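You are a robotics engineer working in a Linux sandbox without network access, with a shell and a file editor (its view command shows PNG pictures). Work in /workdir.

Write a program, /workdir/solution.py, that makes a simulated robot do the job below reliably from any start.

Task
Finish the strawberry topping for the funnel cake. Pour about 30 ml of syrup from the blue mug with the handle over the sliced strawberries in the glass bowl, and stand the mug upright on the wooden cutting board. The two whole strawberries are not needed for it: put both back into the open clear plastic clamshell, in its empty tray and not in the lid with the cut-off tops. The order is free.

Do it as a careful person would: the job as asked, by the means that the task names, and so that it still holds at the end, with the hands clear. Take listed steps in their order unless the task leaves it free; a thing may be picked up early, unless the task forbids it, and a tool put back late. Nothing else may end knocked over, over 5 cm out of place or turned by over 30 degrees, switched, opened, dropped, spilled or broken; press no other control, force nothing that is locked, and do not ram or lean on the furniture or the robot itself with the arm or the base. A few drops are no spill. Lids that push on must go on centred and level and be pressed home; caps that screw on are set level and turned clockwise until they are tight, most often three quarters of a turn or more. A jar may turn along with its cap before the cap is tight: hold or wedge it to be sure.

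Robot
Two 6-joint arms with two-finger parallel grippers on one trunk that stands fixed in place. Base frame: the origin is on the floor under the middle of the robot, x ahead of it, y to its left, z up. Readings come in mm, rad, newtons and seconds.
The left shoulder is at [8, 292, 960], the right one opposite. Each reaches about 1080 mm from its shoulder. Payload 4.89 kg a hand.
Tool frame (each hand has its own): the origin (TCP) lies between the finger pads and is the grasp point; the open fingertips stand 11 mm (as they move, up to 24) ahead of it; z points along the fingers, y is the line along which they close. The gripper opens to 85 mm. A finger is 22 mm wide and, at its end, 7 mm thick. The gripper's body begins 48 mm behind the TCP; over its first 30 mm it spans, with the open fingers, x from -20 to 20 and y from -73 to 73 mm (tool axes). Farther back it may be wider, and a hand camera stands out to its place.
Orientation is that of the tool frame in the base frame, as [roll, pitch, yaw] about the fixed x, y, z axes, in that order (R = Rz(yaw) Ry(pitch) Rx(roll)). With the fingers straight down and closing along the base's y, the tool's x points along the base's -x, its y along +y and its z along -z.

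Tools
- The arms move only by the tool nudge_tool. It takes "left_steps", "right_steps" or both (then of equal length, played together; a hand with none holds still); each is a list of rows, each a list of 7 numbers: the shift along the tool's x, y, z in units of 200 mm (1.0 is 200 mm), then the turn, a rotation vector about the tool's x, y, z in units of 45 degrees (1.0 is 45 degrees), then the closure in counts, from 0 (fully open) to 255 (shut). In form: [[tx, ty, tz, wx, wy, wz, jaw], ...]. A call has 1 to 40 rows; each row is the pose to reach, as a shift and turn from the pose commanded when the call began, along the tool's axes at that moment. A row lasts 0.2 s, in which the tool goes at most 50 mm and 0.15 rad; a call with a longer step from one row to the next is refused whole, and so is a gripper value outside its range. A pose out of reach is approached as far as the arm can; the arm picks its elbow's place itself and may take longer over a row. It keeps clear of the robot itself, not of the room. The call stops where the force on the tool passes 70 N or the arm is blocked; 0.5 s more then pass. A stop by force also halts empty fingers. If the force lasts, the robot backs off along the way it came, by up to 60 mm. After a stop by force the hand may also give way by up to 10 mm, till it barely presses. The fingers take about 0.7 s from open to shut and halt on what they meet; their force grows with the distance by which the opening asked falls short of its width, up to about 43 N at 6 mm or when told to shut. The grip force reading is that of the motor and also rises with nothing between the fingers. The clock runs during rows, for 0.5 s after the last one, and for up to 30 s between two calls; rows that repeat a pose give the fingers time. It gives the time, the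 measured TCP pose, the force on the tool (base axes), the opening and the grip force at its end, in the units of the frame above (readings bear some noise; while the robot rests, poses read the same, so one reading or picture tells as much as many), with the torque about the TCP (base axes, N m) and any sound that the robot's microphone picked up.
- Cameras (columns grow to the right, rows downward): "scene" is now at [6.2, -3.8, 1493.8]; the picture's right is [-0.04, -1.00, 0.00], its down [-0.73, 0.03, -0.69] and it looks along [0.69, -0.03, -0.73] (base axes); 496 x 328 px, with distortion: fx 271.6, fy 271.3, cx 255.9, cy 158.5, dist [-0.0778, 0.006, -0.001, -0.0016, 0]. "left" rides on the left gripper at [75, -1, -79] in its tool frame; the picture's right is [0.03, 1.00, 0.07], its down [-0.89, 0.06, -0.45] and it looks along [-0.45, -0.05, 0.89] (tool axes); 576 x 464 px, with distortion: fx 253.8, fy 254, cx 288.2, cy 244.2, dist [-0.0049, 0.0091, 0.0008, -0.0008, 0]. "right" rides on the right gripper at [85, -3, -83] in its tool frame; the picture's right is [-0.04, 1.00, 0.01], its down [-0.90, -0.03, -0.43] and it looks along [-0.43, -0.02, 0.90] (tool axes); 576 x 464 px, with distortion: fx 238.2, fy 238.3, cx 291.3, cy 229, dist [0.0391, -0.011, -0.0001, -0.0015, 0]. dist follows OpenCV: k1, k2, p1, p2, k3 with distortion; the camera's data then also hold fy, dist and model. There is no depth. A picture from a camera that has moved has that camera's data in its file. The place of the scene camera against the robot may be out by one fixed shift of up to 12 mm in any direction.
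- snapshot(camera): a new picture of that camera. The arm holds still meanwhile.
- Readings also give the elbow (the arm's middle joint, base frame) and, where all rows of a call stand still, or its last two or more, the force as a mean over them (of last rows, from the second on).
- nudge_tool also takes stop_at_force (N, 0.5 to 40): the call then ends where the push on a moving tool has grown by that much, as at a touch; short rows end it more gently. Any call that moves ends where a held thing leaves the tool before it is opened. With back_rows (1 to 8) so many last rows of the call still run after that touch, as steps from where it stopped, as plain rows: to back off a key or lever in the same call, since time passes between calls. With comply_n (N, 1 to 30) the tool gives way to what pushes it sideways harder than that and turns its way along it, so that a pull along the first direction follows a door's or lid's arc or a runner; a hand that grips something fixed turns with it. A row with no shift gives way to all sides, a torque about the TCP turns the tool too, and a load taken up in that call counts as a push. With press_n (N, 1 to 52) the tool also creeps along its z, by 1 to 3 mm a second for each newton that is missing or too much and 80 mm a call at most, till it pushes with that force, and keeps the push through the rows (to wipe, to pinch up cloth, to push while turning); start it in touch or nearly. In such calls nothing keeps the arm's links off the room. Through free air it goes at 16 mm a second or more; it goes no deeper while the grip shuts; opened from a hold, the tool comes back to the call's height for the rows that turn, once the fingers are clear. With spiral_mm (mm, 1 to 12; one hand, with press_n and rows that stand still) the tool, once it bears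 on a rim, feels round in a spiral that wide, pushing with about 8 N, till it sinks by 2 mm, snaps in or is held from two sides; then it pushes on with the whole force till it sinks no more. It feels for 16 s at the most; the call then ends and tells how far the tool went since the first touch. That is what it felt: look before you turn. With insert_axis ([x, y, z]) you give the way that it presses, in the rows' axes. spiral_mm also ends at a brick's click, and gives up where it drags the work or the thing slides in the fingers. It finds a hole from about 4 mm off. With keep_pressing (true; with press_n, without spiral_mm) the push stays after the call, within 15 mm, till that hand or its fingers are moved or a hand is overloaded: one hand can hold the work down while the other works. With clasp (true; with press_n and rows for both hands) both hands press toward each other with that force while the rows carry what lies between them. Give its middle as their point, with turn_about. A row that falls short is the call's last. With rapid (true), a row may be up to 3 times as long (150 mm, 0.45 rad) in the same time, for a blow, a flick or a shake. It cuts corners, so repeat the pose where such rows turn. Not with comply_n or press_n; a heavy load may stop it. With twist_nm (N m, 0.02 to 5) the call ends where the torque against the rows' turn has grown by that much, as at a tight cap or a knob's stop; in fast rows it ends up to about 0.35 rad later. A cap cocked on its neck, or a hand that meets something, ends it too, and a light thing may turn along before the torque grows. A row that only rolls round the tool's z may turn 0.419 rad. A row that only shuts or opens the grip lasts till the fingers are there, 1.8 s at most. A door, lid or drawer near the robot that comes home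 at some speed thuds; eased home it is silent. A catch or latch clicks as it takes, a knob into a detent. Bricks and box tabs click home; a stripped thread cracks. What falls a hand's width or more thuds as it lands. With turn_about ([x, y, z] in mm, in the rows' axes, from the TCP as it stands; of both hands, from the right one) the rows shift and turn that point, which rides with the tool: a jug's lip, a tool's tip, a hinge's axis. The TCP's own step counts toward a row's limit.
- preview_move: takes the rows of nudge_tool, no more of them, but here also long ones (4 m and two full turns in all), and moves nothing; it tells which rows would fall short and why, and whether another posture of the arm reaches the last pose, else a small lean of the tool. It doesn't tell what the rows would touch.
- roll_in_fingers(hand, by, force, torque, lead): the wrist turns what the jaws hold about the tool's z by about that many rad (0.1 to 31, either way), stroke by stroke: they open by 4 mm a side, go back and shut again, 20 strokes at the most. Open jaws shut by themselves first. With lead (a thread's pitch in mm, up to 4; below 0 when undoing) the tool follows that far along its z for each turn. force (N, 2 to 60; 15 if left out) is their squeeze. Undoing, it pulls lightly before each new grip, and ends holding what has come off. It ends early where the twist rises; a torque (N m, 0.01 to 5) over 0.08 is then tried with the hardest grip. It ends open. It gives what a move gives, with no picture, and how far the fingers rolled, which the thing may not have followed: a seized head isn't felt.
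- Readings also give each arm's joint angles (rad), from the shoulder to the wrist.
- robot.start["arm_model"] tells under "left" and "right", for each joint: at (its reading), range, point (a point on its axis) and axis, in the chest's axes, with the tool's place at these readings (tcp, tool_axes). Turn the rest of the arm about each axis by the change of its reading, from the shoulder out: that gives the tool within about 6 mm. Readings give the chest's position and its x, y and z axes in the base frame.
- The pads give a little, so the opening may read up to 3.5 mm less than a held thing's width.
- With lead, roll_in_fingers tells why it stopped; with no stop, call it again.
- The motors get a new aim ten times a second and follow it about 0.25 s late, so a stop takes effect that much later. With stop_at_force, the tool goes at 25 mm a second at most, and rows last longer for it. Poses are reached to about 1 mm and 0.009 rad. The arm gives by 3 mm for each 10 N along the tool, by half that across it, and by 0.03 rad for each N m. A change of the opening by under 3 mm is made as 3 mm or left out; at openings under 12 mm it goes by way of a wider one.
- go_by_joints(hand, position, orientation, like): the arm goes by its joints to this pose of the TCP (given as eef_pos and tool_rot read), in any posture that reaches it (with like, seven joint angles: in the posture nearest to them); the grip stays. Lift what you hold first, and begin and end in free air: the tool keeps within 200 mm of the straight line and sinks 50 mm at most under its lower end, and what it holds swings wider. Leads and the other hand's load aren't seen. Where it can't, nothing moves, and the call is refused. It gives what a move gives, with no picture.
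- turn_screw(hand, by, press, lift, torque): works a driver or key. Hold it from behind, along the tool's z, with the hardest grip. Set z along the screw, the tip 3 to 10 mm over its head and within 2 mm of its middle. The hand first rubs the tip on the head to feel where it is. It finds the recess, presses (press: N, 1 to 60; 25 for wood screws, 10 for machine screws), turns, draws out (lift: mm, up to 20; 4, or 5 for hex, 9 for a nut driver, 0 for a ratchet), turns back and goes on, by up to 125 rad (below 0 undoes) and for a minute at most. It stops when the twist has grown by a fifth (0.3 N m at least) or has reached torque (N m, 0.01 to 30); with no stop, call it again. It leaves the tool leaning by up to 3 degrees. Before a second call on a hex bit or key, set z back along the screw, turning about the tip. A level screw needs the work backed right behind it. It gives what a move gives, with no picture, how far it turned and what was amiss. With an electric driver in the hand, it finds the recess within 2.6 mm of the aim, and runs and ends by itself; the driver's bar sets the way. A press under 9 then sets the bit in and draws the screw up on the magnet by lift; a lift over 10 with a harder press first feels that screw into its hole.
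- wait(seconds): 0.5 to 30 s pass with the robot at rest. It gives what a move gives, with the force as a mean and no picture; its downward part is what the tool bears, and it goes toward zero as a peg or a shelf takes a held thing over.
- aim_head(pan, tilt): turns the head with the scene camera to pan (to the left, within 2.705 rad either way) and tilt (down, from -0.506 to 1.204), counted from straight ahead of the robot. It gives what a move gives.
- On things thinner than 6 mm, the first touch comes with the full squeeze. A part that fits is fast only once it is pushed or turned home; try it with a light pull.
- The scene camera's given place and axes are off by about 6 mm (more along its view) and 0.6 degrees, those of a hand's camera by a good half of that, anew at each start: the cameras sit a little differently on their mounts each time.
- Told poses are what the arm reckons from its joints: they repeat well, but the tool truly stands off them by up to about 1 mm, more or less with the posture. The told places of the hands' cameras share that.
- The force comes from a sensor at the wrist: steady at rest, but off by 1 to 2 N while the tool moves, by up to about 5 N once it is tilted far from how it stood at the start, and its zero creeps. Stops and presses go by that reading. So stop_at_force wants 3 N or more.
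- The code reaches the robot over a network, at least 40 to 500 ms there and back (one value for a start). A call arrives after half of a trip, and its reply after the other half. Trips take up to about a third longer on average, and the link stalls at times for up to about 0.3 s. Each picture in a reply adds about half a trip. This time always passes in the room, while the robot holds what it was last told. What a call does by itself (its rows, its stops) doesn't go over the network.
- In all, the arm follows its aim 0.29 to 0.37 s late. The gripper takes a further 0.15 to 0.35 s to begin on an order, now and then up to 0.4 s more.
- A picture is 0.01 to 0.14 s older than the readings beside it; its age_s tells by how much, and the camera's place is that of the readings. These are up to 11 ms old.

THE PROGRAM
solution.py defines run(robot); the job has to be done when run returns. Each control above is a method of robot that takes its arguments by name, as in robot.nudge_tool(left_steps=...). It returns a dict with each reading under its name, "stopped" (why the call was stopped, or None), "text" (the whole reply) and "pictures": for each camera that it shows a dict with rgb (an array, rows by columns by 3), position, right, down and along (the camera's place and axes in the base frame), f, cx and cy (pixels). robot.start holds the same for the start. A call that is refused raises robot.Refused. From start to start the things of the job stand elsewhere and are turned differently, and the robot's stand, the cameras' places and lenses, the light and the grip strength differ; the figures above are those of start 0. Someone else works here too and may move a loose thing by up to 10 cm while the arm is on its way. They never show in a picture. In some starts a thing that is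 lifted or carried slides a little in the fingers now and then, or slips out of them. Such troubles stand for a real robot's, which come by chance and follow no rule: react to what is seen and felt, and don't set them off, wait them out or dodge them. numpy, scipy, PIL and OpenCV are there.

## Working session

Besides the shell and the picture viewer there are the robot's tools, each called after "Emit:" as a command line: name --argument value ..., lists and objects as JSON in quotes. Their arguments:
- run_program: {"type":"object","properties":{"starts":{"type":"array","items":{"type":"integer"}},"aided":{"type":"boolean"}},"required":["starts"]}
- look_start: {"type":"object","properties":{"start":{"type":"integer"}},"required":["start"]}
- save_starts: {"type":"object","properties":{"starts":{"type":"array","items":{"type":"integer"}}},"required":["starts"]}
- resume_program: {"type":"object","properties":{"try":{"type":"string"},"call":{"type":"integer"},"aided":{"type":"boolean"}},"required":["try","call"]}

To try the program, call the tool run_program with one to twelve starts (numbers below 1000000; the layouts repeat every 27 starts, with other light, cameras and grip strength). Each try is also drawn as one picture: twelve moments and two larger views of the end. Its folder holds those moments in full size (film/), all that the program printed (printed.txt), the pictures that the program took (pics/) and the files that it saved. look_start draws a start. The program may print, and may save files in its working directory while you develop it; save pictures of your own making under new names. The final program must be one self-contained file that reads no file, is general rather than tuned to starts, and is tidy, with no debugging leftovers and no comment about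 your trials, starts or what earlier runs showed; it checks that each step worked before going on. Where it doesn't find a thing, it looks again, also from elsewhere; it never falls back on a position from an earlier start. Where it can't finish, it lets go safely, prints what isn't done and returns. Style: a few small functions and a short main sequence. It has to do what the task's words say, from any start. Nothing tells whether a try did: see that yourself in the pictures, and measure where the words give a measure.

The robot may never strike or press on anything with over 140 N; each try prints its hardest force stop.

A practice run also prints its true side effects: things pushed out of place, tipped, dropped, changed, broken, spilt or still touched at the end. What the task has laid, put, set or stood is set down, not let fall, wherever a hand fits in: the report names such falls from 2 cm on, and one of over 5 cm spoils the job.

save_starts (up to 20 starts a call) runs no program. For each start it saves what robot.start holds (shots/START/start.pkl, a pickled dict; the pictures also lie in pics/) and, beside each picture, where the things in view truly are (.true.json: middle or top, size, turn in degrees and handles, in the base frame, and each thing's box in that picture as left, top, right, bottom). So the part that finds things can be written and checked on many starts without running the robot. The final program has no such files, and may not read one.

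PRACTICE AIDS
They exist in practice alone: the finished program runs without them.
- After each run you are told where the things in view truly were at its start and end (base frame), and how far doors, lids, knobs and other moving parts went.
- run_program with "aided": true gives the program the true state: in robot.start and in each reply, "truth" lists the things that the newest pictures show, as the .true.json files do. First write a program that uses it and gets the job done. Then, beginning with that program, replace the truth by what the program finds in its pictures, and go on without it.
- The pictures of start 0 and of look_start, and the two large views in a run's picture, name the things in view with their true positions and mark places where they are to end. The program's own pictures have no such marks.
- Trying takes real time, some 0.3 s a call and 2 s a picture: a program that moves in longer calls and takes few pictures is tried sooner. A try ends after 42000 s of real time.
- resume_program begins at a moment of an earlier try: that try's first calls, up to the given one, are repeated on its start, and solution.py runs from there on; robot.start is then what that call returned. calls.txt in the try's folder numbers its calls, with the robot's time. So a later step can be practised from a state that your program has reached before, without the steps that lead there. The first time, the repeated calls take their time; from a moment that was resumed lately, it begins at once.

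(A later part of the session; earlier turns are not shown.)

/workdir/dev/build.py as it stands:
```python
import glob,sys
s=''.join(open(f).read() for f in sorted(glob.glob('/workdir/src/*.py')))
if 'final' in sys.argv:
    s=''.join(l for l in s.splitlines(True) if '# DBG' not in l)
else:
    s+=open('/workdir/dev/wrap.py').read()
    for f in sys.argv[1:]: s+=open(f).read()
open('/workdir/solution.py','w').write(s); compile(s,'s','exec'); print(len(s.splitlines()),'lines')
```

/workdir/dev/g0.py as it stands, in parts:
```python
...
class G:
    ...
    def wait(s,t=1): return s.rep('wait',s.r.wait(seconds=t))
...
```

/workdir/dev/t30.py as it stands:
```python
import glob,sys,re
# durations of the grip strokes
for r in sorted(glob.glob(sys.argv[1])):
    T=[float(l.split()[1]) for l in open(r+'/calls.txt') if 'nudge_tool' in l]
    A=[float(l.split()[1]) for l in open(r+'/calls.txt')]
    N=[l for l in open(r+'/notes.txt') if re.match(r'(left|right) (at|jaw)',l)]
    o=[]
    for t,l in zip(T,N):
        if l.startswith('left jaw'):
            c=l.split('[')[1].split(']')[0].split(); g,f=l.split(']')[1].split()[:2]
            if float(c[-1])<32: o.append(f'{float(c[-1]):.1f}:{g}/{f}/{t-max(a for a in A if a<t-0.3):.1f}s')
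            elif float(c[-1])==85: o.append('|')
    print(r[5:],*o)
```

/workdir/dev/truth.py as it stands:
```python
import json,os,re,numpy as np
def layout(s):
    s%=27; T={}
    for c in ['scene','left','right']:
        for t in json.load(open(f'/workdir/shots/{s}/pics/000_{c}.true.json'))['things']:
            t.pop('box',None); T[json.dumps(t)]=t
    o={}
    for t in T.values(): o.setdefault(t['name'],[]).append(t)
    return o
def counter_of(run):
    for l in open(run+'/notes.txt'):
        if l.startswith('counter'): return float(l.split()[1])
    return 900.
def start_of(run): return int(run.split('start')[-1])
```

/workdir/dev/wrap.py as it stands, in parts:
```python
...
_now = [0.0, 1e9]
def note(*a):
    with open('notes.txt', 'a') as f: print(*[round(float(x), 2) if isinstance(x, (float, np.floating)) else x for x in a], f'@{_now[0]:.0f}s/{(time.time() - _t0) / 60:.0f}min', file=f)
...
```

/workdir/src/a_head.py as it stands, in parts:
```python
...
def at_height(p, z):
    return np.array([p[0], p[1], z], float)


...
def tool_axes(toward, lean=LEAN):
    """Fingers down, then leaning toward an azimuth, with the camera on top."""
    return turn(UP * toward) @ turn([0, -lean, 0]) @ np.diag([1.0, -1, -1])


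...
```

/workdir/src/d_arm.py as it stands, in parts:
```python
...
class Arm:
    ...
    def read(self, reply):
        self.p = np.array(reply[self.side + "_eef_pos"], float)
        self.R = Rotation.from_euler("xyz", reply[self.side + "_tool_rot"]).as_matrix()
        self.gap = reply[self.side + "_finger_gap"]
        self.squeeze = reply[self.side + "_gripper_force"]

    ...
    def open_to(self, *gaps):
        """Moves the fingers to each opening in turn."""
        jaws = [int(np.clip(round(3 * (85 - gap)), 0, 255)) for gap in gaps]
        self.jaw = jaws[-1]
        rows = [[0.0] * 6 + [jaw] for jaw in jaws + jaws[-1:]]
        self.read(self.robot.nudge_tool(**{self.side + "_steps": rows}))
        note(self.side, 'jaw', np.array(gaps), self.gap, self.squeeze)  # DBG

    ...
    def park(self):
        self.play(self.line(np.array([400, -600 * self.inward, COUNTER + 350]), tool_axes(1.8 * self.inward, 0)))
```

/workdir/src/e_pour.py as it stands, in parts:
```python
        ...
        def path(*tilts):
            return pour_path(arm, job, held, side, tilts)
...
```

```bash
cd /workdir; ls -la --time-style=full-iso runs/021_start116 | head -8; python3 dev/t30.py 'runs/015*' | cut -c1-700; python3 dev/t30.py 'runs/014*' | cut -c1-300
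```

```text
total 1620
drwxr-xr-x  4 agent agent    4096 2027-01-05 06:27:06.755011389 +0000 .
drwxr-xr-x 79 agent agent    4096 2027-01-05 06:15:03.742980894 +0000 ..
-rw-r--r--  1 agent agent    1506 1970-01-01 00:00:00.000000000 +0000 calls.txt
drwxr-xr-x  2 agent agent    4096 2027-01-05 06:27:06.747011389 +0000 film
-rw-r--r--  1 agent agent 1137386 1970-01-01 00:00:00.000000000 +0000 film.png
-rw-r--r--  1 agent agent  243143 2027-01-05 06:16:59.646985782 +0000 g0.png
-rw-r--r--  1 agent agent  243410 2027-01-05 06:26:23.287009556 +0000 g1.png
015_start111 30.2:30.4/0.0/2.6s 29.2:29.6/0.0/2.2s 28.2:28.8/2.0/2.1s 27.2:28.8/2.5/2.2s | 30.0:30.0/0.1/2.5s 29.0:29.2/0.2/2.2s 28.0:28.4/0.0/2.0s 27.0:27.2/0.2/2.1s 26.0:26.4/0.4/2.2s 25.0:25.2/5.0/2.0s |
015_start114 31.8:32.5/0.2/2.7s 30.8:30.8/0.0/1.9s 29.8:29.7/0.2/2.0s 28.8:29.1/1.1/2.0s 27.8:28.8/1.4/2.6s 26.8:28.3/2.8/2.4s | 31.1:30.8/0.1/2.3s 30.1:30.0/0.1/2.4s 29.1:28.8/0.2/2.2s 28.1:28.0/0.0/2.4s 27.1:26.9/0.0/2.4s 26.1:26.0/0.1/2.2s 25.1:24.9/0.0/2.4s 24.1:24.1/0.0/2.2s 23.1:22.7/0.1/2.2s 22.1:22.1/0.2/2.4s 21.1:20.7/0.0/2.4s 20.1:19.9/0.0/2.1s 19.1:19.3/0.0/2.5s | 31.8:31.1/0.0/2.2s 30.8:30.5/0.1/2.2s 29.8:30.0/0.4/2.4s 28.8:29.7/0.9/2.0s 27.8:29.1/3.2/1.8s |
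015_start116 31.5:31.2/0.0/2.7s 30.5:30.3/0.1/2.3s 29.5:29.7/0.2/2.2s 28.5:28.8/1.1/2.1s 27.5:28.8/2.5/2.1s | 31.6:31.2/0.1/2.5s 30.6:30.3/0.0/2.3s 29.6:29.1/0.0/2.2s 28.6:28.5/0.0/2.3s 27.6:27.3/0.1/2.3s 26.6:26.4/0.0/2.1s 25.6:25.2/0.1/2.3s 24.6:24.3/0.0/2.6s 23.6:23.1/0.1/2.5s 22.6:22.5/0.1/2.4s 21.6:21.3/0.1/2.3s 20.6:20.4/0.1/2.3s 19.6:19.2/0.0/2.6s | | | | | |
015_start122 31.2:31.2/0.0/2.2s 30.2:30.4/0.0/2.2s 29.2:29.3/0.1/2.3s 28.2:28.4/0.2/2.4s 27.2:27.3/0.0/2.0s 26.2:26.4/0.2/1.9s 25.2:25.3/0.0/2.4s 24.2:24.4/0.2/2.4s 23.2:23.1/0.1/1.9s 22.2:22.4/0.0/2.4s 21.2:21.1/0.0/2.2s 20.2:20.5/0.1/2.4s 19.2:19.1/0.1/2.1s | 29.7:29.9/0.0/2.3s 28.7:29.3/0.0/2.0s 27.7:27.5/0.7/2.0s 26.7:27.3/1.5/2.1s 25.7:26.8/2.5/2.2s | 30.0:30.4/0.1/2.3s 29.0:29.7/0.0/2.0s 28.0:28.8/1.4/1.8s 27.0:27.5/0.1/2.3s 26.0:25.5/0.0/1.8s 25.0:24.9/0.6/2.0s 24.0:24.4/0.7/2.3s 23.0:23.1/4.4/2.2s |
015_start123 30.3:30.4/0.1/2.6s 29.3:29.3/0.0/2.2s 28.3:28.4/0.1/2.4s 27.3:28.0/1.0/2.0s 26.3:27.6/0.7/2.4s 25.3:25.2/0.1/2.0s 24.3:23.9/0.1/2.5s 23.3:23.2/0.1/2.1s 22.3:22.4/0.6/2.2s 21.3:21.6/0.6/1.8s 20.3:21.6/1.6/1.8s 19.3:21.1/3.9/2.0s | 28.8:29.3/0.2/2.4s 27.8:28.4/2.3/2.0s |
015_start124 31.6:31.3/0.0/2.1s 30.6:30.4/0.2/2.1s 29.6:29.6/0.1/2.1s 28.6:29.3/0.8/2.0s 27.6:23.2/16.3/2.4s | 27.2:27.3/0.0/2.3s 26.2:26.4/0.0/2.1s 25.2:25.5/0.5/1.9s 24.2:25.2/1.7/1.9s 23.2:23.2/0.0/2.5s 22.2:22.3/0.3/2.1s 21.2:22.0/1.6/2.1s 20.2:20.3/0.6/2.2s 19.2:20.3/2.1/1.8s | 22.7:22.3/0.0/2.1s 21.7:21.2/0.0/2.2s 20.7:20.3/0.0/2.0s 19.7:20.0/1.9/2.1s | 23.1:23.2/0.0/2.1s 22.1:21.5/0.0/1.6s 21.1:20.9/0.4/2.3s 20.1:20.3/0.9/1.9s 19.1:20.0/1.6/1.8s | 23.2:23.2/0.1/2.1s 22.2:22.3/0.0/2.3s 21.2:21.2/0.0/1.8s 20.2:20.3/0.9/2.3s 19.2:23.2/0.7/2.2s |
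015_start54 30.8:30.3/0.0/2.2s 29.8:29.7/0.4/2.0s 28.8:29.1/0.9/2.1s 27.8:28.8/1.6/2.2s 26.8:27.9/3.1/2.5s | 31.2:31.2/0.0/2.0s 30.2:30.3/0.2/2.1s 29.2:29.1/0.0/2.2s 28.2:28.5/0.1/2.1s 27.2:27.3/0.0/2.0s 26.2:26.4/0.0/1.9s 25.2:25.2/0.0/2.2s 24.2:24.3/0.0/1.9s 23.2:23.1/0.1/1.6s 22.2:22.5/0.1/2.0s 21.2:21.3/0.1/2.1s 20.2:20.4/0.0/1.8s 19.2:19.2/0.0/1.9s | 31.8:32.1/0.1/2.1s 30.8:31.2/0.0/1.8s 29.8:29.7/0.1/1.9s 28.8:28.8/1.0/2.2s 27.8:28.5/1.6/2.3s 26.8:27.9/2.9/1.8s |
015_start61 30.4:30.5/0.1/2.5s 29.4:29.7/0.5/2.8s 28.4:29.2/0.9/2.3s 27.4:28.4/2.5/2.5s | 30.5:30.8/0.0/2.5s 29.5:28.9/0.0/2.3s 28.5:28.1/0.0/2.7s 27.5:26.7/0.1/2.5s 26.5:25.9/0.2/2.8s 25.5:25.1/0.0/2.5s 24.5:24.0/0.0/2.3s 23.5:23.2/0.1/2.4s 22.5:21.9/0.0/2.8s 21.5:21.3/0.1/2.5s 20.5:20.0/0.1/2.5s 19.5:19.2/0.1/2.6s | 29.2:30.0/0.1/3.0s 28.2:28.1/0.3/2.3s 27.2:27.5/0.7/2.5s 26.2:26.7/0.1/2.8s 25.2:25.1/0.2/2.3s 24.2:24.8/1.3/2.5s 23.2:33.2/0.0/3.2s 22.2:25.7/0.0/2.9s 21.2:21.9/0.7/2.4s 20.2:20.8/6.2/2.8s | | 31.0:31.3/0.1/2.8s 30.0:30.5/0.0/2.3s 29.0:29.7/0.4/2.4s 28.0:28.9/2.2/2.1s 27.0:28.4/3.6/2.2s |
015_start64 30.5:30.4/0.0/1.9s 29.5:29.6/0.5/2.3s 28.5:29.1/0.5/1.9s 27.5:27.2/0.3/2.3s 26.5:26.8/0.5/2.1s 25.5:26.0/2.0/1.9s 24.5:32.5/1.5/2.5s 23.5:24.8/3.1/2.1s | 31.0:30.8/0.1/1.9s 30.0:29.6/0.1/2.3s 29.0:28.8/0.1/2.2s 28.0:28.1/0.0/2.3s 27.0:26.8/0.2/2.1s 26.0:26.0/0.1/2.1s 25.0:24.8/0.1/2.2s 24.0:24.0/0.2/2.1s 23.0:22.8/0.1/2.3s 22.0:22.0/0.0/2.3s 21.0:20.8/0.1/2.1s 20.0:20.0/0.0/2.2s | 31.9:32.5/0.0/1.7s 30.9:31.2/0.1/1.9s 29.9:30.4/0.0/1.9s 28.9:29.6/0.4/1.7s 27.9:28.8/2.2/2.9s 26.9:28.8/2.0/1.8s 25.9:28.1/5.2/2.5s |
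015_start66 31.1:30.8/0.0/2.2s 30.1:29.5/0.1/2.4s 29.1:28.8/0.0/2.1s 28.1:27.5/0.1/2.4s 27.1:26.8/0.1/2.3s 26.1:25.6/0.0/2.6s 25.1:24.8/0.0/2.6s 24.1:23.6/0.1/2.6s 23.1:22.9/0.0/2.6s 22.1:21.6/0.1/2.7s 21.1:20.9/0.0/2.1s 20.1:19.6/0.2/2.6s 19.1:18.7/0.1/2.2s | 30.9:31.1/0.1/2.8s 29.9:30.4/0.1/2.0s 28.9:29.5/0.2/2.0s 27.9:28.4/0.1/2.6s 26.9:27.2/0.1/2.2s 25.9:25.6/0.1/2.2s 24.9:24.8/0.1/2.4s 23.9:23.9/1.1/2.2s 22.9:23.6/1.5/2.5s 21.9:23.2/3.9/2.2s | 31.4:31.1/0.1/2.4s 30.4:30.4/0.1/2.6s 29.4:29.2/0.1/2.4s 28.4:28.8/0.5/2.4s 27.4:27.5/5.2/2.3s |
015_start67 30.6:30.4/0.1/2.4s 29.6:29.2/0.0/2.2s 28.6:28.4/0.0/2.1s 27.6:27.2/0.1/1.8s 26.6:26.4/0.8/2.2s 25.6:26.0/0.9/1.8s 24.6:24.8/0.1/2.0s 23.6:23.6/0.0/1.6s 22.6:22.8/0.1/1.9s 21.6:22.0/0.1/1.8s 20.6:21.2/0.0/1.8s 19.6:19.2/0.0/1.8s | 28.7:28.4/0.1/2.2s 27.7:27.2/0.0/2.0s 26.7:26.4/0.7/2.0s 25.7:26.0/1.7/2.0s 24.7:26.0/2.0/1.8s 23.7:25.2/4.5/1.7s | 31.8:32.0/0.0/2.0s 30.8:31.2/0.0/1.9s 29.8:30.0/0.0/1.8s 28.8:29.2/1.5/1.8s 27.8:28.8/2.1/2.2s 26.8:28.4/3.7/1.8s |
015_start82 30.5:30.5/0.0/2.7s 29.5:29.7/0.4/2.1s 28.5:29.1/0.6/1.9s 27.5:27.2/0.1/2.5s 26.5:26.3/0.0/2.3s 25.5:25.2/0.0/2.3s 24.5:24.4/1.0/2.3s 23.5:24.1/1.8/2.1s 22.5:23.2/0.5/2.6s 21.5:23.2/8.1/2.1s | 31.8:31.6/0.1/2.3s 30.8:30.5/0.1/2.3s 29.8:29.7/0.0/2.5s 28.8:28.3/0.0/2.3s 27.8:27.7/0.0/2.7s 26.8:26.3/0.1/2.3s 25.8:25.5/0.1/2.5s 24.8:24.4/0.0/2.1s 23.8:23.5/0.1/2.5s 22.8:22.4/0.0/2.1s 21.8:21.6/0.0/2.1s 20.8:20.4/0.0/2.1s 19.8:19.6/0.1/2.3s | 31.8:31.9/0.0/2.8s 30.8:30.8/0.0/2.5s 29.8:30.0/0.0/2.5s 28.8:29.1/0.0/2.3s 27.8:28.3/1.1/2.5s 26.8:27.2/0.1/2.4s 25.8:26.0/0.1/2.3s 24.8:25.2/0.1/1.9s 23.8:24.4/0.9/2.1s 22.8:23.2/0.1/2.6s 21.8:21.6/0.1/2.1s 20.8:20.7/0.2/2.6s 19.8:20.4/1.9/2.1s 
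014_start54
014_start59
014_start61
014_start63
014_start64
014_start65
014_start66
014_start67
014_start68
014_start82
014_start83
014_start85
```

```bash
cd /workdir && python3 - <<'E'
import sys,glob,numpy as np
sys.path.insert(0,'dev')
from truth import *
for r in sorted(glob.glob('runs/01[459]_*')):
    L=[l.split() for l in open(r+'/calls.txt')]
    d=[float(b[1])-float(a[1]) for a,b in zip(L,L[1:]) if b[3]=='snapshot']
    s=start_of(r); T=layout(s)
    print(r,s%27,'lat %.2f'%np.mean(d),[(t['centre'],t.get('yaw')) for t in T['strawberry']])
print(T['strawberry'])
E
```

```text
runs/014_start54 0 lat 0.05 [([598.0, 18.0, 915.0], -89.0), ([588.0, 357.0, 923.0], 79.0)]
runs/014_start59 5 lat 0.07 [([544.0, -61.0, 921.0], -97.0), ([520.0, 148.0, 929.0], 56.0)]
runs/014_start61 7 lat 0.45 [([577.0, 26.0, 905.0], -89.0), ([715.0, 204.0, 914.0], -155.0)]
runs/014_start63 9 lat 0.26 [([525.0, -81.0, 917.0], -92.0), ([691.0, 84.0, 925.0], 73.0)]
runs/014_start64 10 lat 0.04 [([611.0, 67.0, 921.0], -85.0), ([514.0, 328.0, 929.0], 106.0)]
runs/014_start65 11 lat 0.08 [([563.0, -10.0, 905.0], -89.0), ([505.0, 20.0, 913.0], -25.0)]
runs/014_start66 12 lat 0.33 [([592.0, -41.0, 914.0], -93.0), ([440.0, -30.0, 922.0], -94.0)]
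runs/014_start67 13 lat 0.08 [([541.0, -26.0, 919.0], -84.0), ([485.0, 242.0, 927.0], -176.0)]
runs/014_start68 14 lat 0.17 [([463.0, 2.0, 915.0], -87.0), ([494.0, 205.0, 924.0], 134.0)]
runs/014_start82 1 lat 0.27 [([569.0, 32.0, 904.0], -87.0), ([407.0, 223.0, 913.0], -158.0)]
runs/014_start83 2 lat 0.07 [([522.0, -54.0, 909.0], -97.0), ([525.0, 52.0, 917.0], 3.0)]
runs/014_start85 4 lat 0.26 [([542.0, -104.0, 906.0], -95.0), ([473.0, 27.0, 914.0], 144.0)]
runs/015_start111 3 lat 0.32 [([494.0, 22.0, 915.0], -95.0), ([574.0, 364.0, 923.0], 0.0)]
runs/015_start114 6 lat 0.10 [([572.0, -40.0, 917.0], -86.0), ([671.0, 219.0, 925.0], -112.0)]
runs/015_start116 8 lat 0.34 [([586.0, -13.0, 917.0], -93.0), ([723.0, 133.0, 925.0], -145.0)]
runs/015_start122 14 lat 0.09 [([463.0, 2.0, 915.0], -87.0), ([494.0, 205.0, 924.0], 134.0)]
runs/015_start123 15 lat 0.16 [([530.0, -72.0, 920.0], -89.0), ([463.0, 103.0, 928.0], 83.0)]
runs/015_start124 16 lat 0.09 [([599.0, 15.0, 910.0], -84.0), ([791.0, 231.0, 918.0], -3.0)]
runs/015_start54 0 lat 0.04 [([598.0, 18.0, 915.0], -89.0), ([588.0, 357.0, 923.0], 79.0)]
runs/015_start61 7 lat 0.47 [([577.0, 26.0, 905.0], -89.0), ([715.0, 204.0, 914.0], -155.0)]
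runs/015_start64 10 lat 0.06 [([611.0, 67.0, 921.0], -85.0), ([514.0, 328.0, 929.0], 106.0)]
runs/015_start66 12 lat 0.33 [([592.0, -41.0, 914.0], -93.0), ([440.0, -30.0, 922.0], -94.0)]
runs/015_start67 13 lat 0.04 [([541.0, -26.0, 919.0], -84.0), ([485.0, 242.0, 927.0], -176.0)]
runs/015_start82 1 lat 0.28 [([569.0, 32.0, 904.0], -87.0), ([407.0, 223.0, 913.0], -158.0)]
runs/019_start114 6 lat 0.10 [([572.0, -40.0, 917.0], -86.0), ([671.0, 219.0, 925.0], -112.0)]
runs/019_start116 8 lat 0.34 [([586.0, -13.0, 917.0], -93.0), ([723.0, 133.0, 925.0], -145.0)]
runs/019_start122 14 lat 0.08 [([463.0, 2.0, 915.0], -87.0), ([494.0, 205.0, 924.0], 134.0)]
runs/019_start123 15 lat 0.17 [([530.0, -72.0, 920.0], -89.0), ([463.0, 103.0, 928.0], 83.0)]
runs/019_start124 16 lat 0.09 [([599.0, 15.0, 910.0], -84.0), ([791.0, 231.0, 918.0], -3.0)]
runs/019_start137 2 lat 0.09 [([522.0, -54.0, 909.0], -97.0), ([525.0, 52.0, 917.0], 3.0)]
runs/019_start138 3 lat 0.12 [([494.0, 22.0, 915.0], -95.0), ([574.0, 364.0, 923.0], 0.0)]
runs/019_start61 7 lat 0.46 [([577.0, 26.0, 905.0], -89.0), ([715.0, 204.0, 914.0], -155.0)]
runs/019_start64 10 lat 0.06 [([611.0, 67.0, 921.0], -85.0), ([514.0, 328.0, 929.0], 106.0)]
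runs/019_start66 12 lat 0.36 [([592.0, -41.0, 914.0], -93.0), ([440.0, -30.0, 922.0], -94.0)]
runs/019_start67 13 lat 0.04 [([541.0, -26.0, 919.0], -84.0), ([485.0, 242.0, 927.0], -176.0)]
runs/019_start82 1 lat 0.28 [([569.0, 32.0, 904.0], -87.0), ([407.0, 223.0, 913.0], -158.0)]
[{'name': 'strawberry', 'centre': [569.0, 32.0, 904.0], 'size': [30.0, 27.0, 43.0], 'yaw': -87.0, 'tilt': 85, 'foot_top_z': [888.0, 921.0]}, {'name': 'strawberry', 'centre': [407.0, 223.0, 913.0], 'size': [30.0, 27.0, 42.0], 'yaw': -158.0, 'tilt': 0, 'foot_top_z': [892.0, 933.0]}]
```

View /workdir/runs/021_start116/g0.png

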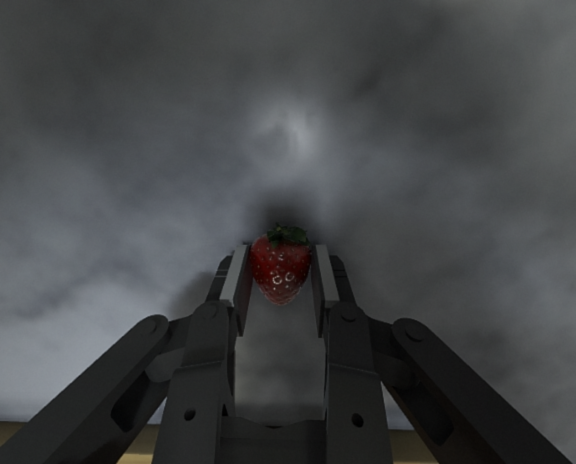

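```bash
cd /workdir && cat > dev/x1.py <<'E'

def J(g): return int(round(3*(85-g)))
def run(robot):
    arm = Arm(robot, 'left')
    B = sorted([t for t in robot.start['truth'] if t['name'] == 'strawberry'], key=lambda t: t['centre'][2])
    key = tuple(int(v) for v in B[0]['centre'][:2])
    near = lambda *ks: any(abs(key[0]-k[0]) + abs(key[1]-k[1]) < 3 for k in ks)
    mode = 'film' if near((598,18),(611,67),(541,-26)) else 'roll' if near((544,-61),(563,-10)) else 'stats'
    counter = B[0]['centre'][2] - 12.5
    d = robot.nudge_tool(left_steps=[[0]*6+[255]]*2); strength = d['left_gripper_force']
    note('mode', mode, 'shut', d['left_finger_gap'], strength)
    arm.jaw = J(52)
    Arm(robot, 'right').park()
    def to(b, toward):
        R = tool_axes(toward, 0.3); p = at_height(np.array(b['centre']) - 12 * R[:, 2], counter + 29)
        arm.go(p + 60 * UP, R); arm.go(p, R, step=10)
    last = [0]
    def rd(d):
        dt = d['time_s'] - last[0]; last[0] = _now[0] = d['time_s']
        return d['left_finger_gap'], d['left_gripper_force'], round(dt, 1)
    def jaw(*gs, dx=0): return rd(robot.nudge_tool(left_steps=[[dx/200,0,0,0,0,0,J(g)] for g in gs]))
    to(B[0], np.radians(B[0]['yaw'] - 90))
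    rng = np.random.default_rng(key[0] + int(strength * 10))
    W, fresh = 29.7, 1
    if mode == 'roll':
        for f in (3, 2, 3, 4):
            jaw(40)
            try:
                d = robot.roll_in_fingers(hand='left', by=-0.1, force=f, lead=-1.0)
            except robot.Refused as e:
                note('refused', e); break
            note('ROLL', f, rd(d), d['stopped'], d['text'][:400].replace('\n', ' '), '...', d['text'][-300:].replace('\n', ' '))
            p, R = arm.p, arm.R; arm.read(d); arm.jaw = J(40); arm.go(p, R)
    k = 0
    while _now[0] < 125:
        k += 1
        if mode == 'film': o, s = rng.choice([1.7, 2.0, 2.3]), rng.choice([3, 8])
        else:
            o, s = [(1.0, 3), (1.0, 8), (3.0, 3), (3.0, 8), (3.0, 20), (2.3, 20), (3.7 if strength < 36 else 3.3, 8)][rng.integers(7)]
        a = round((W - o) * 3) / 3
        if a < 17: break
        pre = jaw(a + 7, a + 3) if s == 3 else jaw(a + s)
        if mode == 'film':
            r = jaw(a, dx=1.5 * (-1) ** k); frames = []
            for _ in range(9):
                sn = robot.snapshot(camera='left'); frames.append((sn['taken'], sn['pictures']['left'].get('age_s'), sn['pictures']['left']['rgb'][180:400, 180:400].copy())); time.sleep(0.05)
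            import pickle
            with open('frames.pkl', 'ab') as f: pickle.dump((a, r, frames), f)
        else: r = jaw(a)
        w = rd(robot.wait(seconds=0.5))
        note('TRIAL', fresh, round(W, 1), o, s, round(a, 2), pre, r, w)
        if max(w[1], r[1]) < 0.35 and w[0] < a + 1 and o > 1.5: W = a + 0.3; fresh = 0
        elif not fresh and w[1] > 1 and w[0] - a > 0.5: W = 0.5 * W + 0.5 * (a + 0.4 + 1.65 * (w[0] - a))
        if mode == 'film' and k >= 16: break
    arm.read(robot.wait(seconds=0.5)); arm.open_to(52); arm.go(arm.p + 60 * UP, step=15)
    toward = np.radians(B[1]['yaw']); s = (arm.toward(np.array(B[1]['centre'])) - toward - STRAIGHT) % np.pi + STRAIGHT
    to(B[1], arm.toward(np.array(B[1]['centre']), s))
    note('UPRIGHT', jaw(23.5), rd(robot.wait(seconds=0.5)))
E
python3 dev/build.py dev/x1.py
```

```text
1073 lines
```

Emit:
run_program --starts '[54,64,67,59,65,122,124,114,123,82,66,68]' --aided true

```text
start 54: the program ran to its end; ended at 104 s after 203 calls; force stops 0; side effects: berry broken; berry broken; berry is still touched; berry does not stay where it was left; picture: runs/022_start54/film.png
truly, at the start (base frame, mm): mug middle [547.0, -404.0, 950.0], turned -129.0 degrees; glass bowl middle [888.0, -92.0, 946.0], turned -89.0 degrees; cutting board top [802.0, -123.0, 920.0], turned -89.0 degrees; strawberry middle [598.0, 18.0, 915.0], turned -89.0 degrees; strawberry clamshell middle [1086.0, 354.0, 921.0], turned 104.0 degrees; strawberry middle [588.0, 357.0, 923.0], turned 79.0 degrees
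truly, at the end (base frame, mm): mug middle [547.0, -404.0, 950.0], turned -129.0 degrees; glass bowl middle [888.0, -92.0, 946.0], turned -89.0 degrees; cutting board top [802.0, -123.0, 920.0], turned -89.0 degrees; strawberry middle [599.0, 18.0, 915.0], turned -88.0 degrees; strawberry clamshell middle [1086.0, 354.0, 921.0], turned 104.0 degrees; strawberry middle [589.0, 356.0, 923.0], turned 80.0 degrees; top cutlery unit drawer middle [701.0, 483.0, 783.0], slid to 0.0 (shut 0.0, open 475.0); second cutlery unit drawer middle [701.0, 483.0, 639.0], slid to 0.0 (shut 0.0, open 475.0); tea towel middle [866.0, 605.0, 905.0], its own corners [[697.0, 717.0, 903.0], [699.0, 712.0, 905.0], [705.0, 713.0, 906.0], [710.0, 713.0, 908.0]], 27% lying open; strawberry top middle [985.0, 486.0, 915.0], turned 85.0 degrees; strawberry top middle [1001.0, 431.0, 913.0], turned 84.0 degrees; strawberry top middle [1011.0, 488.0, 925.0], turned 71.0 degrees; strawberry top middle [1026.0, 460.0, 914.0], turned 88.0 degrees
truly, parts that move: left island cupboard door turns from 0 (shut) to 108 (open) degrees: 0 at the start, 0 to 0 on the way, 0 at the end; top cutlery unit drawer slides from 0 (shut) to 475 (open) mm: 0 at the start, 0 to 0 on the way, 0 at the end; second cutlery unit drawer slides from 0 (shut) to 475 (open) mm: 0 at the start, 0 to 0 on the way, 0 at the end

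start 64: the program ran to its end; ended at 112 s after 203 calls; force stops 0; side effects: berry broken; berry is still touched; picture: runs/022_start64/film.png
truly, at the start (base frame, mm): mug middle [626.0, -268.0, 956.0], turned -54.0 degrees; glass bowl middle [909.0, -23.0, 952.0], turned -85.0 degrees; cutting board top [824.0, -60.0, 927.0], turned -85.0 degrees; strawberry middle [611.0, 67.0, 921.0], turned -85.0 degrees; strawberry clamshell middle [1095.0, 403.0, 927.0], turned -116.0 degrees; strawberry middle [514.0, 328.0, 929.0], turned 106.0 degrees
truly, at the end (base frame, mm): mug middle [626.0, -268.0, 956.0], turned -54.0 degrees; glass bowl middle [909.0, -23.0, 952.0], turned -85.0 degrees; cutting board top [824.0, -60.0, 927.0], turned -85.0 degrees; strawberry middle [611.0, 65.0, 921.0], turned -83.0 degrees; strawberry clamshell middle [1095.0, 403.0, 927.0], turned -116.0 degrees; strawberry middle [514.0, 328.0, 929.0], turned 106.0 degrees; top cutlery unit drawer middle [683.0, 538.0, 789.0], slid to 0.0 (shut 0.0, open 475.0); second cutlery unit drawer middle [683.0, 538.0, 645.0], slid to 0.0 (shut 0.0, open 475.0)
truly, parts that move: left island cupboard door turns from 0 (shut) to 108 (open) degrees: 0 at the start, 0 to 0 on the way, 0 at the end; top cutlery unit drawer slides from 0 (shut) to 475 (open) mm: 0 at the start, 0 to 0 on the way, 0 at the end; second cutlery unit drawer slides from 0 (shut) to 475 (open) mm: 0 at the start, 0 to 0 on the way, 0 at the end

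start 67: the program ran to its end; ended at 100 s after 203 calls; force stops 0; side effects: berry is still touched; picture: runs/022_start67/film.png
truly, at the start (base frame, mm): mug middle [574.0, -522.0, 954.0], turned -138.0 degrees; glass bowl middle [840.0, -111.0, 949.0], turned -84.0 degrees; cutting board top [756.0, -149.0, 924.0], turned -84.0 degrees; strawberry middle [541.0, -26.0, 919.0], turned -84.0 degrees; strawberry clamshell middle [894.0, 346.0, 925.0], turned 25.0 degrees; strawberry middle [485.0, 242.0, 927.0], turned -176.0 degrees
truly, at the end (base frame, mm): mug middle [574.0, -522.0, 954.0], turned -138.0 degrees; glass bowl middle [840.0, -111.0, 949.0], turned -84.0 degrees; cutting board top [756.0, -149.0, 924.0], turned -84.0 degrees; strawberry middle [541.0, -27.0, 919.0], turned -85.0 degrees; strawberry clamshell middle [894.0, 346.0, 925.0], turned 25.0 degrees; strawberry middle [485.0, 242.0, 927.0], turned -176.0 degrees; top cutlery unit drawer middle [604.0, 446.0, 786.0], slid to 0.0 (shut 0.0, open 475.0); second cutlery unit drawer middle [604.0, 446.0, 643.0], slid to 0.0 (shut 0.0, open 475.0); tea towel middle [758.0, 581.0, 909.0], its own corners [[580.0, 678.0, 907.0], [583.0, 674.0, 909.0], [589.0, 675.0, 910.0], [594.0, 676.0, 912.0]], 27% lying open; tablespoon middle [878.0, -7.0, 934.0], turned -172.0 degrees
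truly, parts that move: left island cupboard door turns from 0 (shut) to 108 (open) degrees: 0 at the start, 0 to 0 on the way, 0 at the end; top cutlery unit drawer slides from 0 (shut) to 475 (open) mm: 0 at the start, 0 to 0 on the way, 0 at the end; second cutlery unit drawer slides from 0 (shut) to 475 (open) mm: 0 at the start, 0 to 0 on the way, 0 at the end

start 59: the program ran to its end; ended at 73 s after 38 calls; force stops 0; side effects: berry broken; berry is still touched; picture: runs/022_start59/film.png
truly, at the start (base frame, mm): mug middle [448.0, -424.0, 956.0], turned 157.0 degrees; glass bowl middle [817.0, -209.0, 952.0], turned -97.0 degrees; cutting board top [727.0, -228.0, 926.0], turned -97.0 degrees; strawberry middle [544.0, -61.0, 921.0], turned -97.0 degrees; strawberry clamshell middle [759.0, 226.0, 928.0], turned 116.0 degrees; strawberry middle [520.0, 148.0, 929.0], turned 56.0 degrees; strawberry slice middle [778.0, -245.0, 972.0], turned -128.0 degrees; strawberry slice middle [777.0, -202.0, 966.0], turned -7.0 degrees; strawberry slice middle [802.0, -241.0, 967.0], turned 4.0 degrees; strawberry slice middle [789.0, -187.0, 964.0], turned 150.0 degrees; strawberry slice middle [801.0, -208.0, 962.0], turned -8.0 degrees; strawberry slice middle [814.0, -204.0, 968.0], turned -89.0 degrees; strawberry slice middle [823.0, -242.0, 964.0], turned -39.0 degrees; strawberry slice middle [805.0, -174.0, 958.0], turned -54.0 degrees; strawberry slice middle [831.0, -221.0, 968.0], turned 120.0 degrees; strawberry slice middle [820.0, -182.0, 965.0], turned 103.0 degrees
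truly, at the end (base frame, mm): mug middle [448.0, -424.0, 956.0], turned 157.0 degrees; glass bowl middle [817.0, -209.0, 952.0], turned -97.0 degrees; cutting board top [727.0, -228.0, 926.0], turned -97.0 degrees; strawberry middle [546.0, -59.0, 921.0], turned -90.0 degrees; strawberry clamshell middle [759.0, 226.0, 928.0], turned 116.0 degrees; strawberry middle [520.0, 148.0, 929.0], turned 57.0 degrees; strawberry top middle [660.0, 284.0, 919.0], turned 96.0 degrees; strawberry top middle [634.0, 337.0, 918.0], turned 95.0 degrees; strawberry top middle [679.0, 318.0, 919.0], turned 99.0 degrees; strawberry top middle [659.0, 343.0, 930.0], turned 79.0 degrees; strawberry top middle [716.0, 308.0, 920.0], turned 107.0 degrees; clamshell lid middle [704.0, 341.0, 923.0], turned to 180.0 degrees (shut 0.0, open 180.0); strawberry top middle [695.0, 355.0, 920.0], turned 84.0 degrees; strawberry top middle [718.0, 339.0, 916.0], turned 162.0 degrees; strawberry top middle [721.0, 378.0, 918.0], turned 116.0 degrees; top cutlery unit drawer middle [707.0, 385.0, 789.0], slid to 0.0 (shut 0.0, open 475.0)
truly, parts that move: clamshell lid turns from 0 (shut) to 180 (open) degrees: 180 at the start, 180 to 180 on the way, 180 at the end; top cutlery unit drawer slides from 0 (shut) to 475 (open) mm: 0 at the start, 0 to 0 on the way, 0 at the end

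start 65: the program ran to its end; ended at 78 s after 44 calls; force stops 0; side effects: berry broken; berry is still touched; picture: runs/022_start65/film.png
truly, at the start (base frame, mm): mug middle [565.0, -312.0, 940.0], turned 159.0 degrees; glass bowl middle [853.0, -122.0, 936.0], turned -89.0 degrees; cutting board top [766.0, -152.0, 910.0], turned -89.0 degrees; strawberry middle [563.0, -10.0, 905.0], turned -89.0 degrees; strawberry clamshell middle [751.0, 335.0, 911.0], turned -68.0 degrees; strawberry middle [505.0, 20.0, 913.0], turned -25.0 degrees
truly, at the end (base frame, mm): mug middle [565.0, -312.0, 940.0], turned 159.0 degrees; glass bowl middle [853.0, -122.0, 936.0], turned -89.0 degrees; cutting board top [766.0, -152.0, 910.0], turned -89.0 degrees; strawberry middle [564.0, -9.0, 905.0], turned -82.0 degrees; strawberry clamshell middle [751.0, 335.0, 911.0], turned -68.0 degrees; strawberry middle [504.0, 20.0, 913.0], turned -24.0 degrees; strawberry top middle [763.0, 202.0, 900.0], turned -77.0 degrees; strawberry top middle [782.0, 182.0, 899.0], turned -71.0 degrees; strawberry slice middle [822.0, -103.0, 948.0], turned 158.0 degrees; strawberry top middle [786.0, 218.0, 899.0], turned -21.0 degrees; strawberry top middle [808.0, 202.0, 903.0], turned -98.0 degrees; clamshell lid middle [798.0, 217.0, 906.0], turned to 180.0 degrees (shut 0.0, open 180.0); strawberry slice middle [852.0, -94.0, 949.0], turned 111.0 degrees; strawberry slice middle [860.0, -85.0, 944.0], turned -86.0 degrees; strawberry top middle [789.0, 250.0, 903.0], turned -77.0 degrees; cutting board middle [846.0, -126.0, 901.0], turned -89.0 degrees
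truly, parts that move: clamshell lid turns from 0 (shut) to 180 (open) degrees: 180 at the start, 180 to 180 on the way, 180 at the end

start 122: the program ran to its end; ended at 77 s after 50 calls; force stops 0; side effects: berry broken; berry is still touched; picture: runs/022_start122/film.png
truly, at the start (base frame, mm): mug middle [427.0, -270.0, 950.0], turned 134.0 degrees; glass bowl middle [757.0, -97.0, 946.0], turned -87.0 degrees; cutting board top [672.0, -131.0, 921.0], turned -87.0 degrees; strawberry middle [463.0, 2.0, 915.0], turned -87.0 degrees; strawberry clamshell middle [1011.0, 304.0, 921.0], turned -24.0 degrees; strawberry middle [494.0, 205.0, 924.0], turned 134.0 degrees
truly, at the end (base frame, mm): mug middle [427.0, -270.0, 950.0], turned 134.0 degrees; glass bowl middle [757.0, -97.0, 946.0], turned -87.0 degrees; cutting board top [672.0, -131.0, 921.0], turned -87.0 degrees; strawberry middle [463.0, 2.0, 915.0], turned -87.0 degrees; strawberry clamshell middle [1011.0, 304.0, 921.0], turned -24.0 degrees; strawberry middle [494.0, 205.0, 924.0], turned 134.0 degrees; tablespoon middle [800.0, 5.0, 931.0], turned -175.0 degrees; strawberry slice middle [726.0, -80.0, 959.0], turned 160.0 degrees; strawberry slice middle [716.0, -97.0, 960.0], turned 3.0 degrees; strawberry slice middle [756.0, -69.0, 959.0], turned 113.0 degrees; second cutlery unit drawer middle [548.0, 470.0, 639.0], slid to 0.0 (shut 0.0, open 475.0); strawberry slice middle [728.0, -119.0, 959.0], turned 71.0 degrees; cutting board middle [750.0, -102.0, 912.0], turned -87.0 degrees; strawberry slice middle [725.0, -139.0, 967.0], turned -118.0 degrees; strawberry slice middle [794.0, -84.0, 963.0], turned 89.0 degrees; teaspoon middle [642.0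, -552.0, 910.0], turned -24.0 degrees
truly, parts that move: second cutlery unit drawer slides from 0 (shut) to 475 (open) mm: 0 at the start, 0 to 0 on the way, 0 at the end

start 124: the program ran to its end; ended at 122 s after 89 calls; force stops 0; side effects: berry broken; berry broken; picture: runs/022_start124/film.png
truly, at the start (base frame, mm): mug middle [637.0, -160.0, 945.0], turned -55.0 degrees; glass bowl middle [898.0, -69.0, 940.0], turned -84.0 degrees; cutting board top [815.0, -107.0, 915.0], turned -84.0 degrees; strawberry middle [599.0, 15.0, 910.0], turned -84.0 degrees; strawberry clamshell middle [978.0, 404.0, 916.0], turned 139.0 degrees; strawberry middle [790.0, 232.0, 918.0], turned -3.0 degrees
truly, at the end (base frame, mm): mug middle [637.0, -160.0, 945.0], turned -55.0 degrees; glass bowl middle [898.0, -69.0, 940.0], turned -84.0 degrees; cutting board top [815.0, -107.0, 915.0], turned -84.0 degrees; strawberry middle [599.0, 14.0, 910.0], turned -84.0 degrees; strawberry clamshell middle [978.0, 404.0, 916.0], turned 139.0 degrees; strawberry middle [770.0, 234.0, 911.0], turned 1.0 degrees; strawberry top middle [864.0, 418.0, 908.0], turned 119.0 degrees; strawberry top middle [819.0, 456.0, 908.0], turned 118.0 degrees; tablespoon middle [936.0, 35.0, 925.0], turned -172.0 degrees; strawberry top middle [868.0, 456.0, 909.0], turned 123.0 degrees; strawberry top middle [840.0, 471.0, 920.0], turned 103.0 degrees; strawberry top middle [906.0, 462.0, 909.0], turned 129.0 degrees; clamshell lid middle [882.0, 487.0, 912.0], turned to 178.9 degrees (shut 0.0, open 180.0); strawberry top middle [868.0, 497.0, 910.0], turned 109.0 degrees; strawberry slice middle [895.0, -42.0, 954.0], turned 116.0 degrees;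 strawberry slice middle [866.0, -54.0, 953.0], turned 163.0 degrees
truly, parts that move: left island cupboard door turns from 0 (shut) to 108 (open) degrees: 0 at the start, 0 to 0 on the way, 0 at the end; clamshell lid turns from 0 (shut) to 180 (open) degrees: 178.9 at the start, 178.9 to 178.9 on the way, 178.9 at the end

start 114: the program ran to its end; ended at 138 s after 95 calls; force stops 0; side effects: berry broken; berry is still touched; picture: runs/022_start114/film.png
truly, at the start (base frame, mm): mug middle [495.0, -182.0, 951.0], turned -175.0 degrees; glass bowl middle [868.0, -136.0, 947.0], turned -86.0 degrees; cutting board top [783.0, -171.0, 922.0], turned -86.0 degrees; strawberry middle [572.0, -40.0, 917.0], turned -86.0 degrees; strawberry clamshell middle [854.0, 290.0, 922.0], turned -101.0 degrees; strawberry middle [671.0, 219.0, 925.0], turned -112.0 degrees
truly, at the end (base frame, mm): mug middle [495.0, -182.0, 951.0], turned -175.0 degrees; glass bowl middle [868.0, -136.0, 947.0], turned -86.0 degrees; cutting board top [783.0, -171.0, 922.0], turned -86.0 degrees; strawberry middle [572.0, -40.0, 917.0], turned -87.0 degrees; strawberry clamshell middle [854.0, 290.0, 922.0], turned -101.0 degrees; strawberry middle [671.0, 219.0, 925.0], turned -112.0 degrees; strawberry top middle [794.0, 172.0, 911.0], turned -110.0 degrees; strawberry top middle [798.0, 145.0, 911.0], turned -104.0 degrees; strawberry top middle [821.0, 174.0, 910.0], turned -54.0 degrees; clamshell lid middle [831.0, 166.0, 917.0], turned to 180.0 degrees (shut 0.0, open 180.0); strawberry top middle [841.0, 199.0, 915.0], turned -110.0 degrees; strawberry top middle [831.0, 148.0, 915.0], turned -131.0 degrees; strawberry top middle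 [865.0, 168.0, 914.0], turned -116.0 degrees; strawberry top middle [867.0, 137.0, 925.0], turned -136.0 degrees; strawberry top middle [900.0, 185.0, 914.0], turned -121.0 degrees; strawberry top middle [891.0, 129.0, 916.0], turned -118.0 degrees
truly, parts that move: clamshell lid turns from 0 (shut) to 180 (open) degrees: 180 at the start, 180 to 180 on the way, 180 at the end

start 123: the program ran to its end; ended at 142 s after 95 calls; force stops 0; side effects: berry broken; berry is still touched; picture: runs/022_start123/film.png
truly, at the start (base frame, mm): mug middle [464.0, -487.0, 955.0], turned -179.0 degrees; glass bowl middle [820.0, -184.0, 951.0], turned -89.0 degrees; cutting board top [734.0, -214.0, 925.0], turned -89.0 degrees; strawberry middle [530.0, -72.0, 920.0], turned -89.0 degrees; strawberry clamshell middle [828.0, 155.0, 926.0], turned 93.0 degrees; strawberry middle [463.0, 103.0, 928.0], turned 83.0 degrees; strawberry slice middle [786.0, -224.0, 972.0], turned -121.0 degrees
truly, at the end (base frame, mm): mug middle [464.0, -487.0, 955.0], turned -179.0 degrees; glass bowl middle [820.0, -184.0, 951.0], turned -89.0 degrees; cutting board top [734.0, -214.0, 925.0], turned -89.0 degrees; strawberry middle [530.0, -72.0, 920.0], turned -89.0 degrees; strawberry clamshell middle [828.0, 155.0, 926.0], turned 93.0 degrees; strawberry middle [463.0, 103.0, 928.0], turned 83.0 degrees; strawberry top middle [758.0, 246.0, 918.0], turned 73.0 degrees; top cutlery unit drawer middle [634.0, 392.0, 788.0], slid to 0.0 (shut 0.0, open 475.0); strawberry top middle [788.0, 271.0, 918.0], turned 78.0 degrees; strawberry top middle [819.0, 247.0, 918.0], turned 84.0 degrees; clamshell lid middle [820.0, 282.0, 921.0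], turned to 180.0 degrees (shut 0.0, open 180.0); strawberry top middle [816.0, 299.0, 919.0], turned 63.0 degrees; strawberry top middle [832.0, 276.0, 914.0], turned 140.0 degrees; strawberry slice middle [790.0, -165.0, 963.0], turned 158.0 degrees; tablespoon middle [867.0, -83.0, 936.0], turned -177.0 degrees; strawberry top middle [858.0, 284.0, 915.0], turned 84.0 degrees
truly, parts that move: top cutlery unit drawer slides from 0 (shut) to 475 (open) mm: 0 at the start, 0 to 0 on the way, 0 at the end; clamshell lid turns from 0 (shut) to 180 (open) degrees: 180 at the start, 180 to 180 on the way, 180 at the end

start 82: the program ran to its end; ended at 120 s after 74 calls; force stops 0; side effects: berry broken; berry is still touched; picture: runs/022_start82/film.png
truly, at the start (base frame, mm): mug middle [634.0, -481.0, 939.0], turned -90.0 degrees; glass bowl middle [863.0, -68.0, 935.0], turned -87.0 degrees; cutting board top [778.0, -102.0, 910.0], turned -87.0 degrees; strawberry middle [569.0, 32.0, 904.0], turned -87.0 degrees; strawberry clamshell middle [688.0, 274.0, 910.0], turned 116.0 degrees; strawberry middle [407.0, 223.0, 913.0], turned -158.0 degrees; strawberry top middle [589.0, 332.0, 902.0], turned 96.0 degrees; strawberry top middle [562.0, 383.0, 904.0], turned 99.0 degrees; strawberry top middle [586.0, 390.0, 913.0], turned 81.0 degrees; strawberry top middle [607.0, 366.0, 902.0], turned 100.0 degrees; strawberry top middle [644.0, 356.0, 902.0], turned 107.0 degrees; clamshell lid middle [633.0, 388.0, 905.0], turned to 180.0 degrees (shut 0.0, open 180.0)
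truly, at the end (base frame, mm): mug middle [634.0, -481.0, 939.0], turned -90.0 degrees; glass bowl middle [863.0, -68.0, 935.0], turned -87.0 degrees; cutting board top [778.0, -102.0, 910.0], turned -87.0 degrees; strawberry middle [569.0, 31.0, 904.0], turned -88.0 degrees; strawberry clamshell middle [688.0, 274.0, 910.0], turned 116.0 degrees; strawberry middle [407.0, 223.0, 913.0], turned -158.0 degrees; strawberry top middle [589.0, 332.0, 902.0], turned 96.0 degrees; strawberry top middle [562.0, 383.0, 904.0], turned 99.0 degrees; strawberry top middle [586.0, 390.0, 913.0], turned 81.0 degrees; strawberry top middle [607.0, 366.0, 902.0], turned 100.0 degrees; strawberry top middle [644.0, 356.0, 902.0], turned 107.0 degrees; clamshell lid middle [633.0, 388.0, 905.0], turned to 180.0 degrees (shut 0.0, open 180.0); strawberry top middle [622.0, 403.0, 903.0], turned 86.0 degrees; strawberry top middle [645.0, 388.0, 898.0], turned 163.0 degrees; strawberry top middle [647.0, 425.0, 898.0], turned 113.0 degrees; strawberry top middle [667.0, 405.0, 899.0], turned 107.0 degrees
truly, parts that move: clamshell lid turns from 0 (shut) to 180 (open) degrees: 180 at the start, 180 to 180 on the way, 180 at the end

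start 66: the program ran to its end; ended at 142 s after 86 calls; force stops 0; side effects: berry broken; berry is still touched; picture: runs/022_start66/film.png
truly, at the start (base frame, mm): mug middle [504.0, -223.0, 949.0], turned -9.0 degrees; glass bowl middle [875.0, -171.0, 944.0], turned -93.0 degrees; cutting board top [786.0, -195.0, 919.0], turned -93.0 degrees; strawberry middle [592.0, -41.0, 914.0], turned -93.0 degrees; strawberry clamshell middle [1064.0, 169.0, 920.0], turned -42.0 degrees; strawberry middle [440.0, -30.0, 922.0], turned -94.0 degrees
truly, at the end (base frame, mm): mug middle [504.0, -223.0, 949.0], turned -9.0 degrees; glass bowl middle [875.0, -171.0, 944.0], turned -93.0 degrees; cutting board top [786.0, -195.0, 919.0], turned -93.0 degrees; strawberry middle [592.0, -41.0, 914.0], turned -93.0 degrees; strawberry clamshell middle [1064.0, 169.0, 920.0], turned -42.0 degrees; strawberry middle [441.0, -31.0, 922.0], turned -93.0 degrees; left island cupboard door middle [506.0, 23.0, 512.0], turned to 0.0 degrees (shut 0.0, open 108.0)
truly, parts that move: left island cupboard door turns from 0 (shut) to 108 (open) degrees: 0 at the start, 0 to 0 on the way, 0 at the end

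start 68: the program ran to its end; ended at 143 s after 92 calls; force stops 0; side effects: berry is still touched; picture: runs/022_start68/film.png
truly, at the start (base frame, mm): mug middle [427.0, -270.0, 950.0], turned 134.0 degrees; glass bowl middle [757.0, -97.0, 946.0], turned -87.0 degrees; cutting board top [672.0, -131.0, 921.0], turned -87.0 degrees; strawberry middle [463.0, 2.0, 915.0], turned -87.0 degrees; strawberry clamshell middle [1011.0, 304.0, 921.0], turned -24.0 degrees; strawberry middle [494.0, 205.0, 924.0], turned 134.0 degrees
truly, at the end (base frame, mm): mug middle [427.0, -270.0, 950.0], turned 134.0 degrees; glass bowl middle [757.0, -97.0, 946.0], turned -87.0 degrees; cutting board top [672.0, -131.0, 921.0], turned -87.0 degrees; strawberry middle [462.0, 3.0, 915.0], turned -88.0 degrees; strawberry clamshell middle [1011.0, 304.0, 921.0], turned -24.0 degrees; strawberry middle [494.0, 205.0, 924.0], turned 134.0 degrees; tablespoon middle [800.0, 5.0, 931.0], turned -175.0 degrees; strawberry slice middle [756.0, -69.0, 959.0], turned 113.0 degrees; second cutlery unit drawer middle [548.0, 470.0, 639.0], slid to 0.0 (shut 0.0, open 475.0); cutting board middle [750.0, -102.0, 912.0], turned -87.0 degrees; teaspoon middle [642.0, -552.0, 910.0], turned -24.0 degrees; tea towel middle [709.0, 599.0, 906.0], its own corners [[536.0, 704.0, 904.0], [538.0, 699.0, 905.0], [544.0, 701.0, 907.0], [549.0, 701.0, 909.0]], 27% lying open
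truly, parts that move: second cutlery unit drawer slides from 0 (shut) to 475 (open) mm: 0 at the start, 0 to 0 on the way, 0 at the end
```

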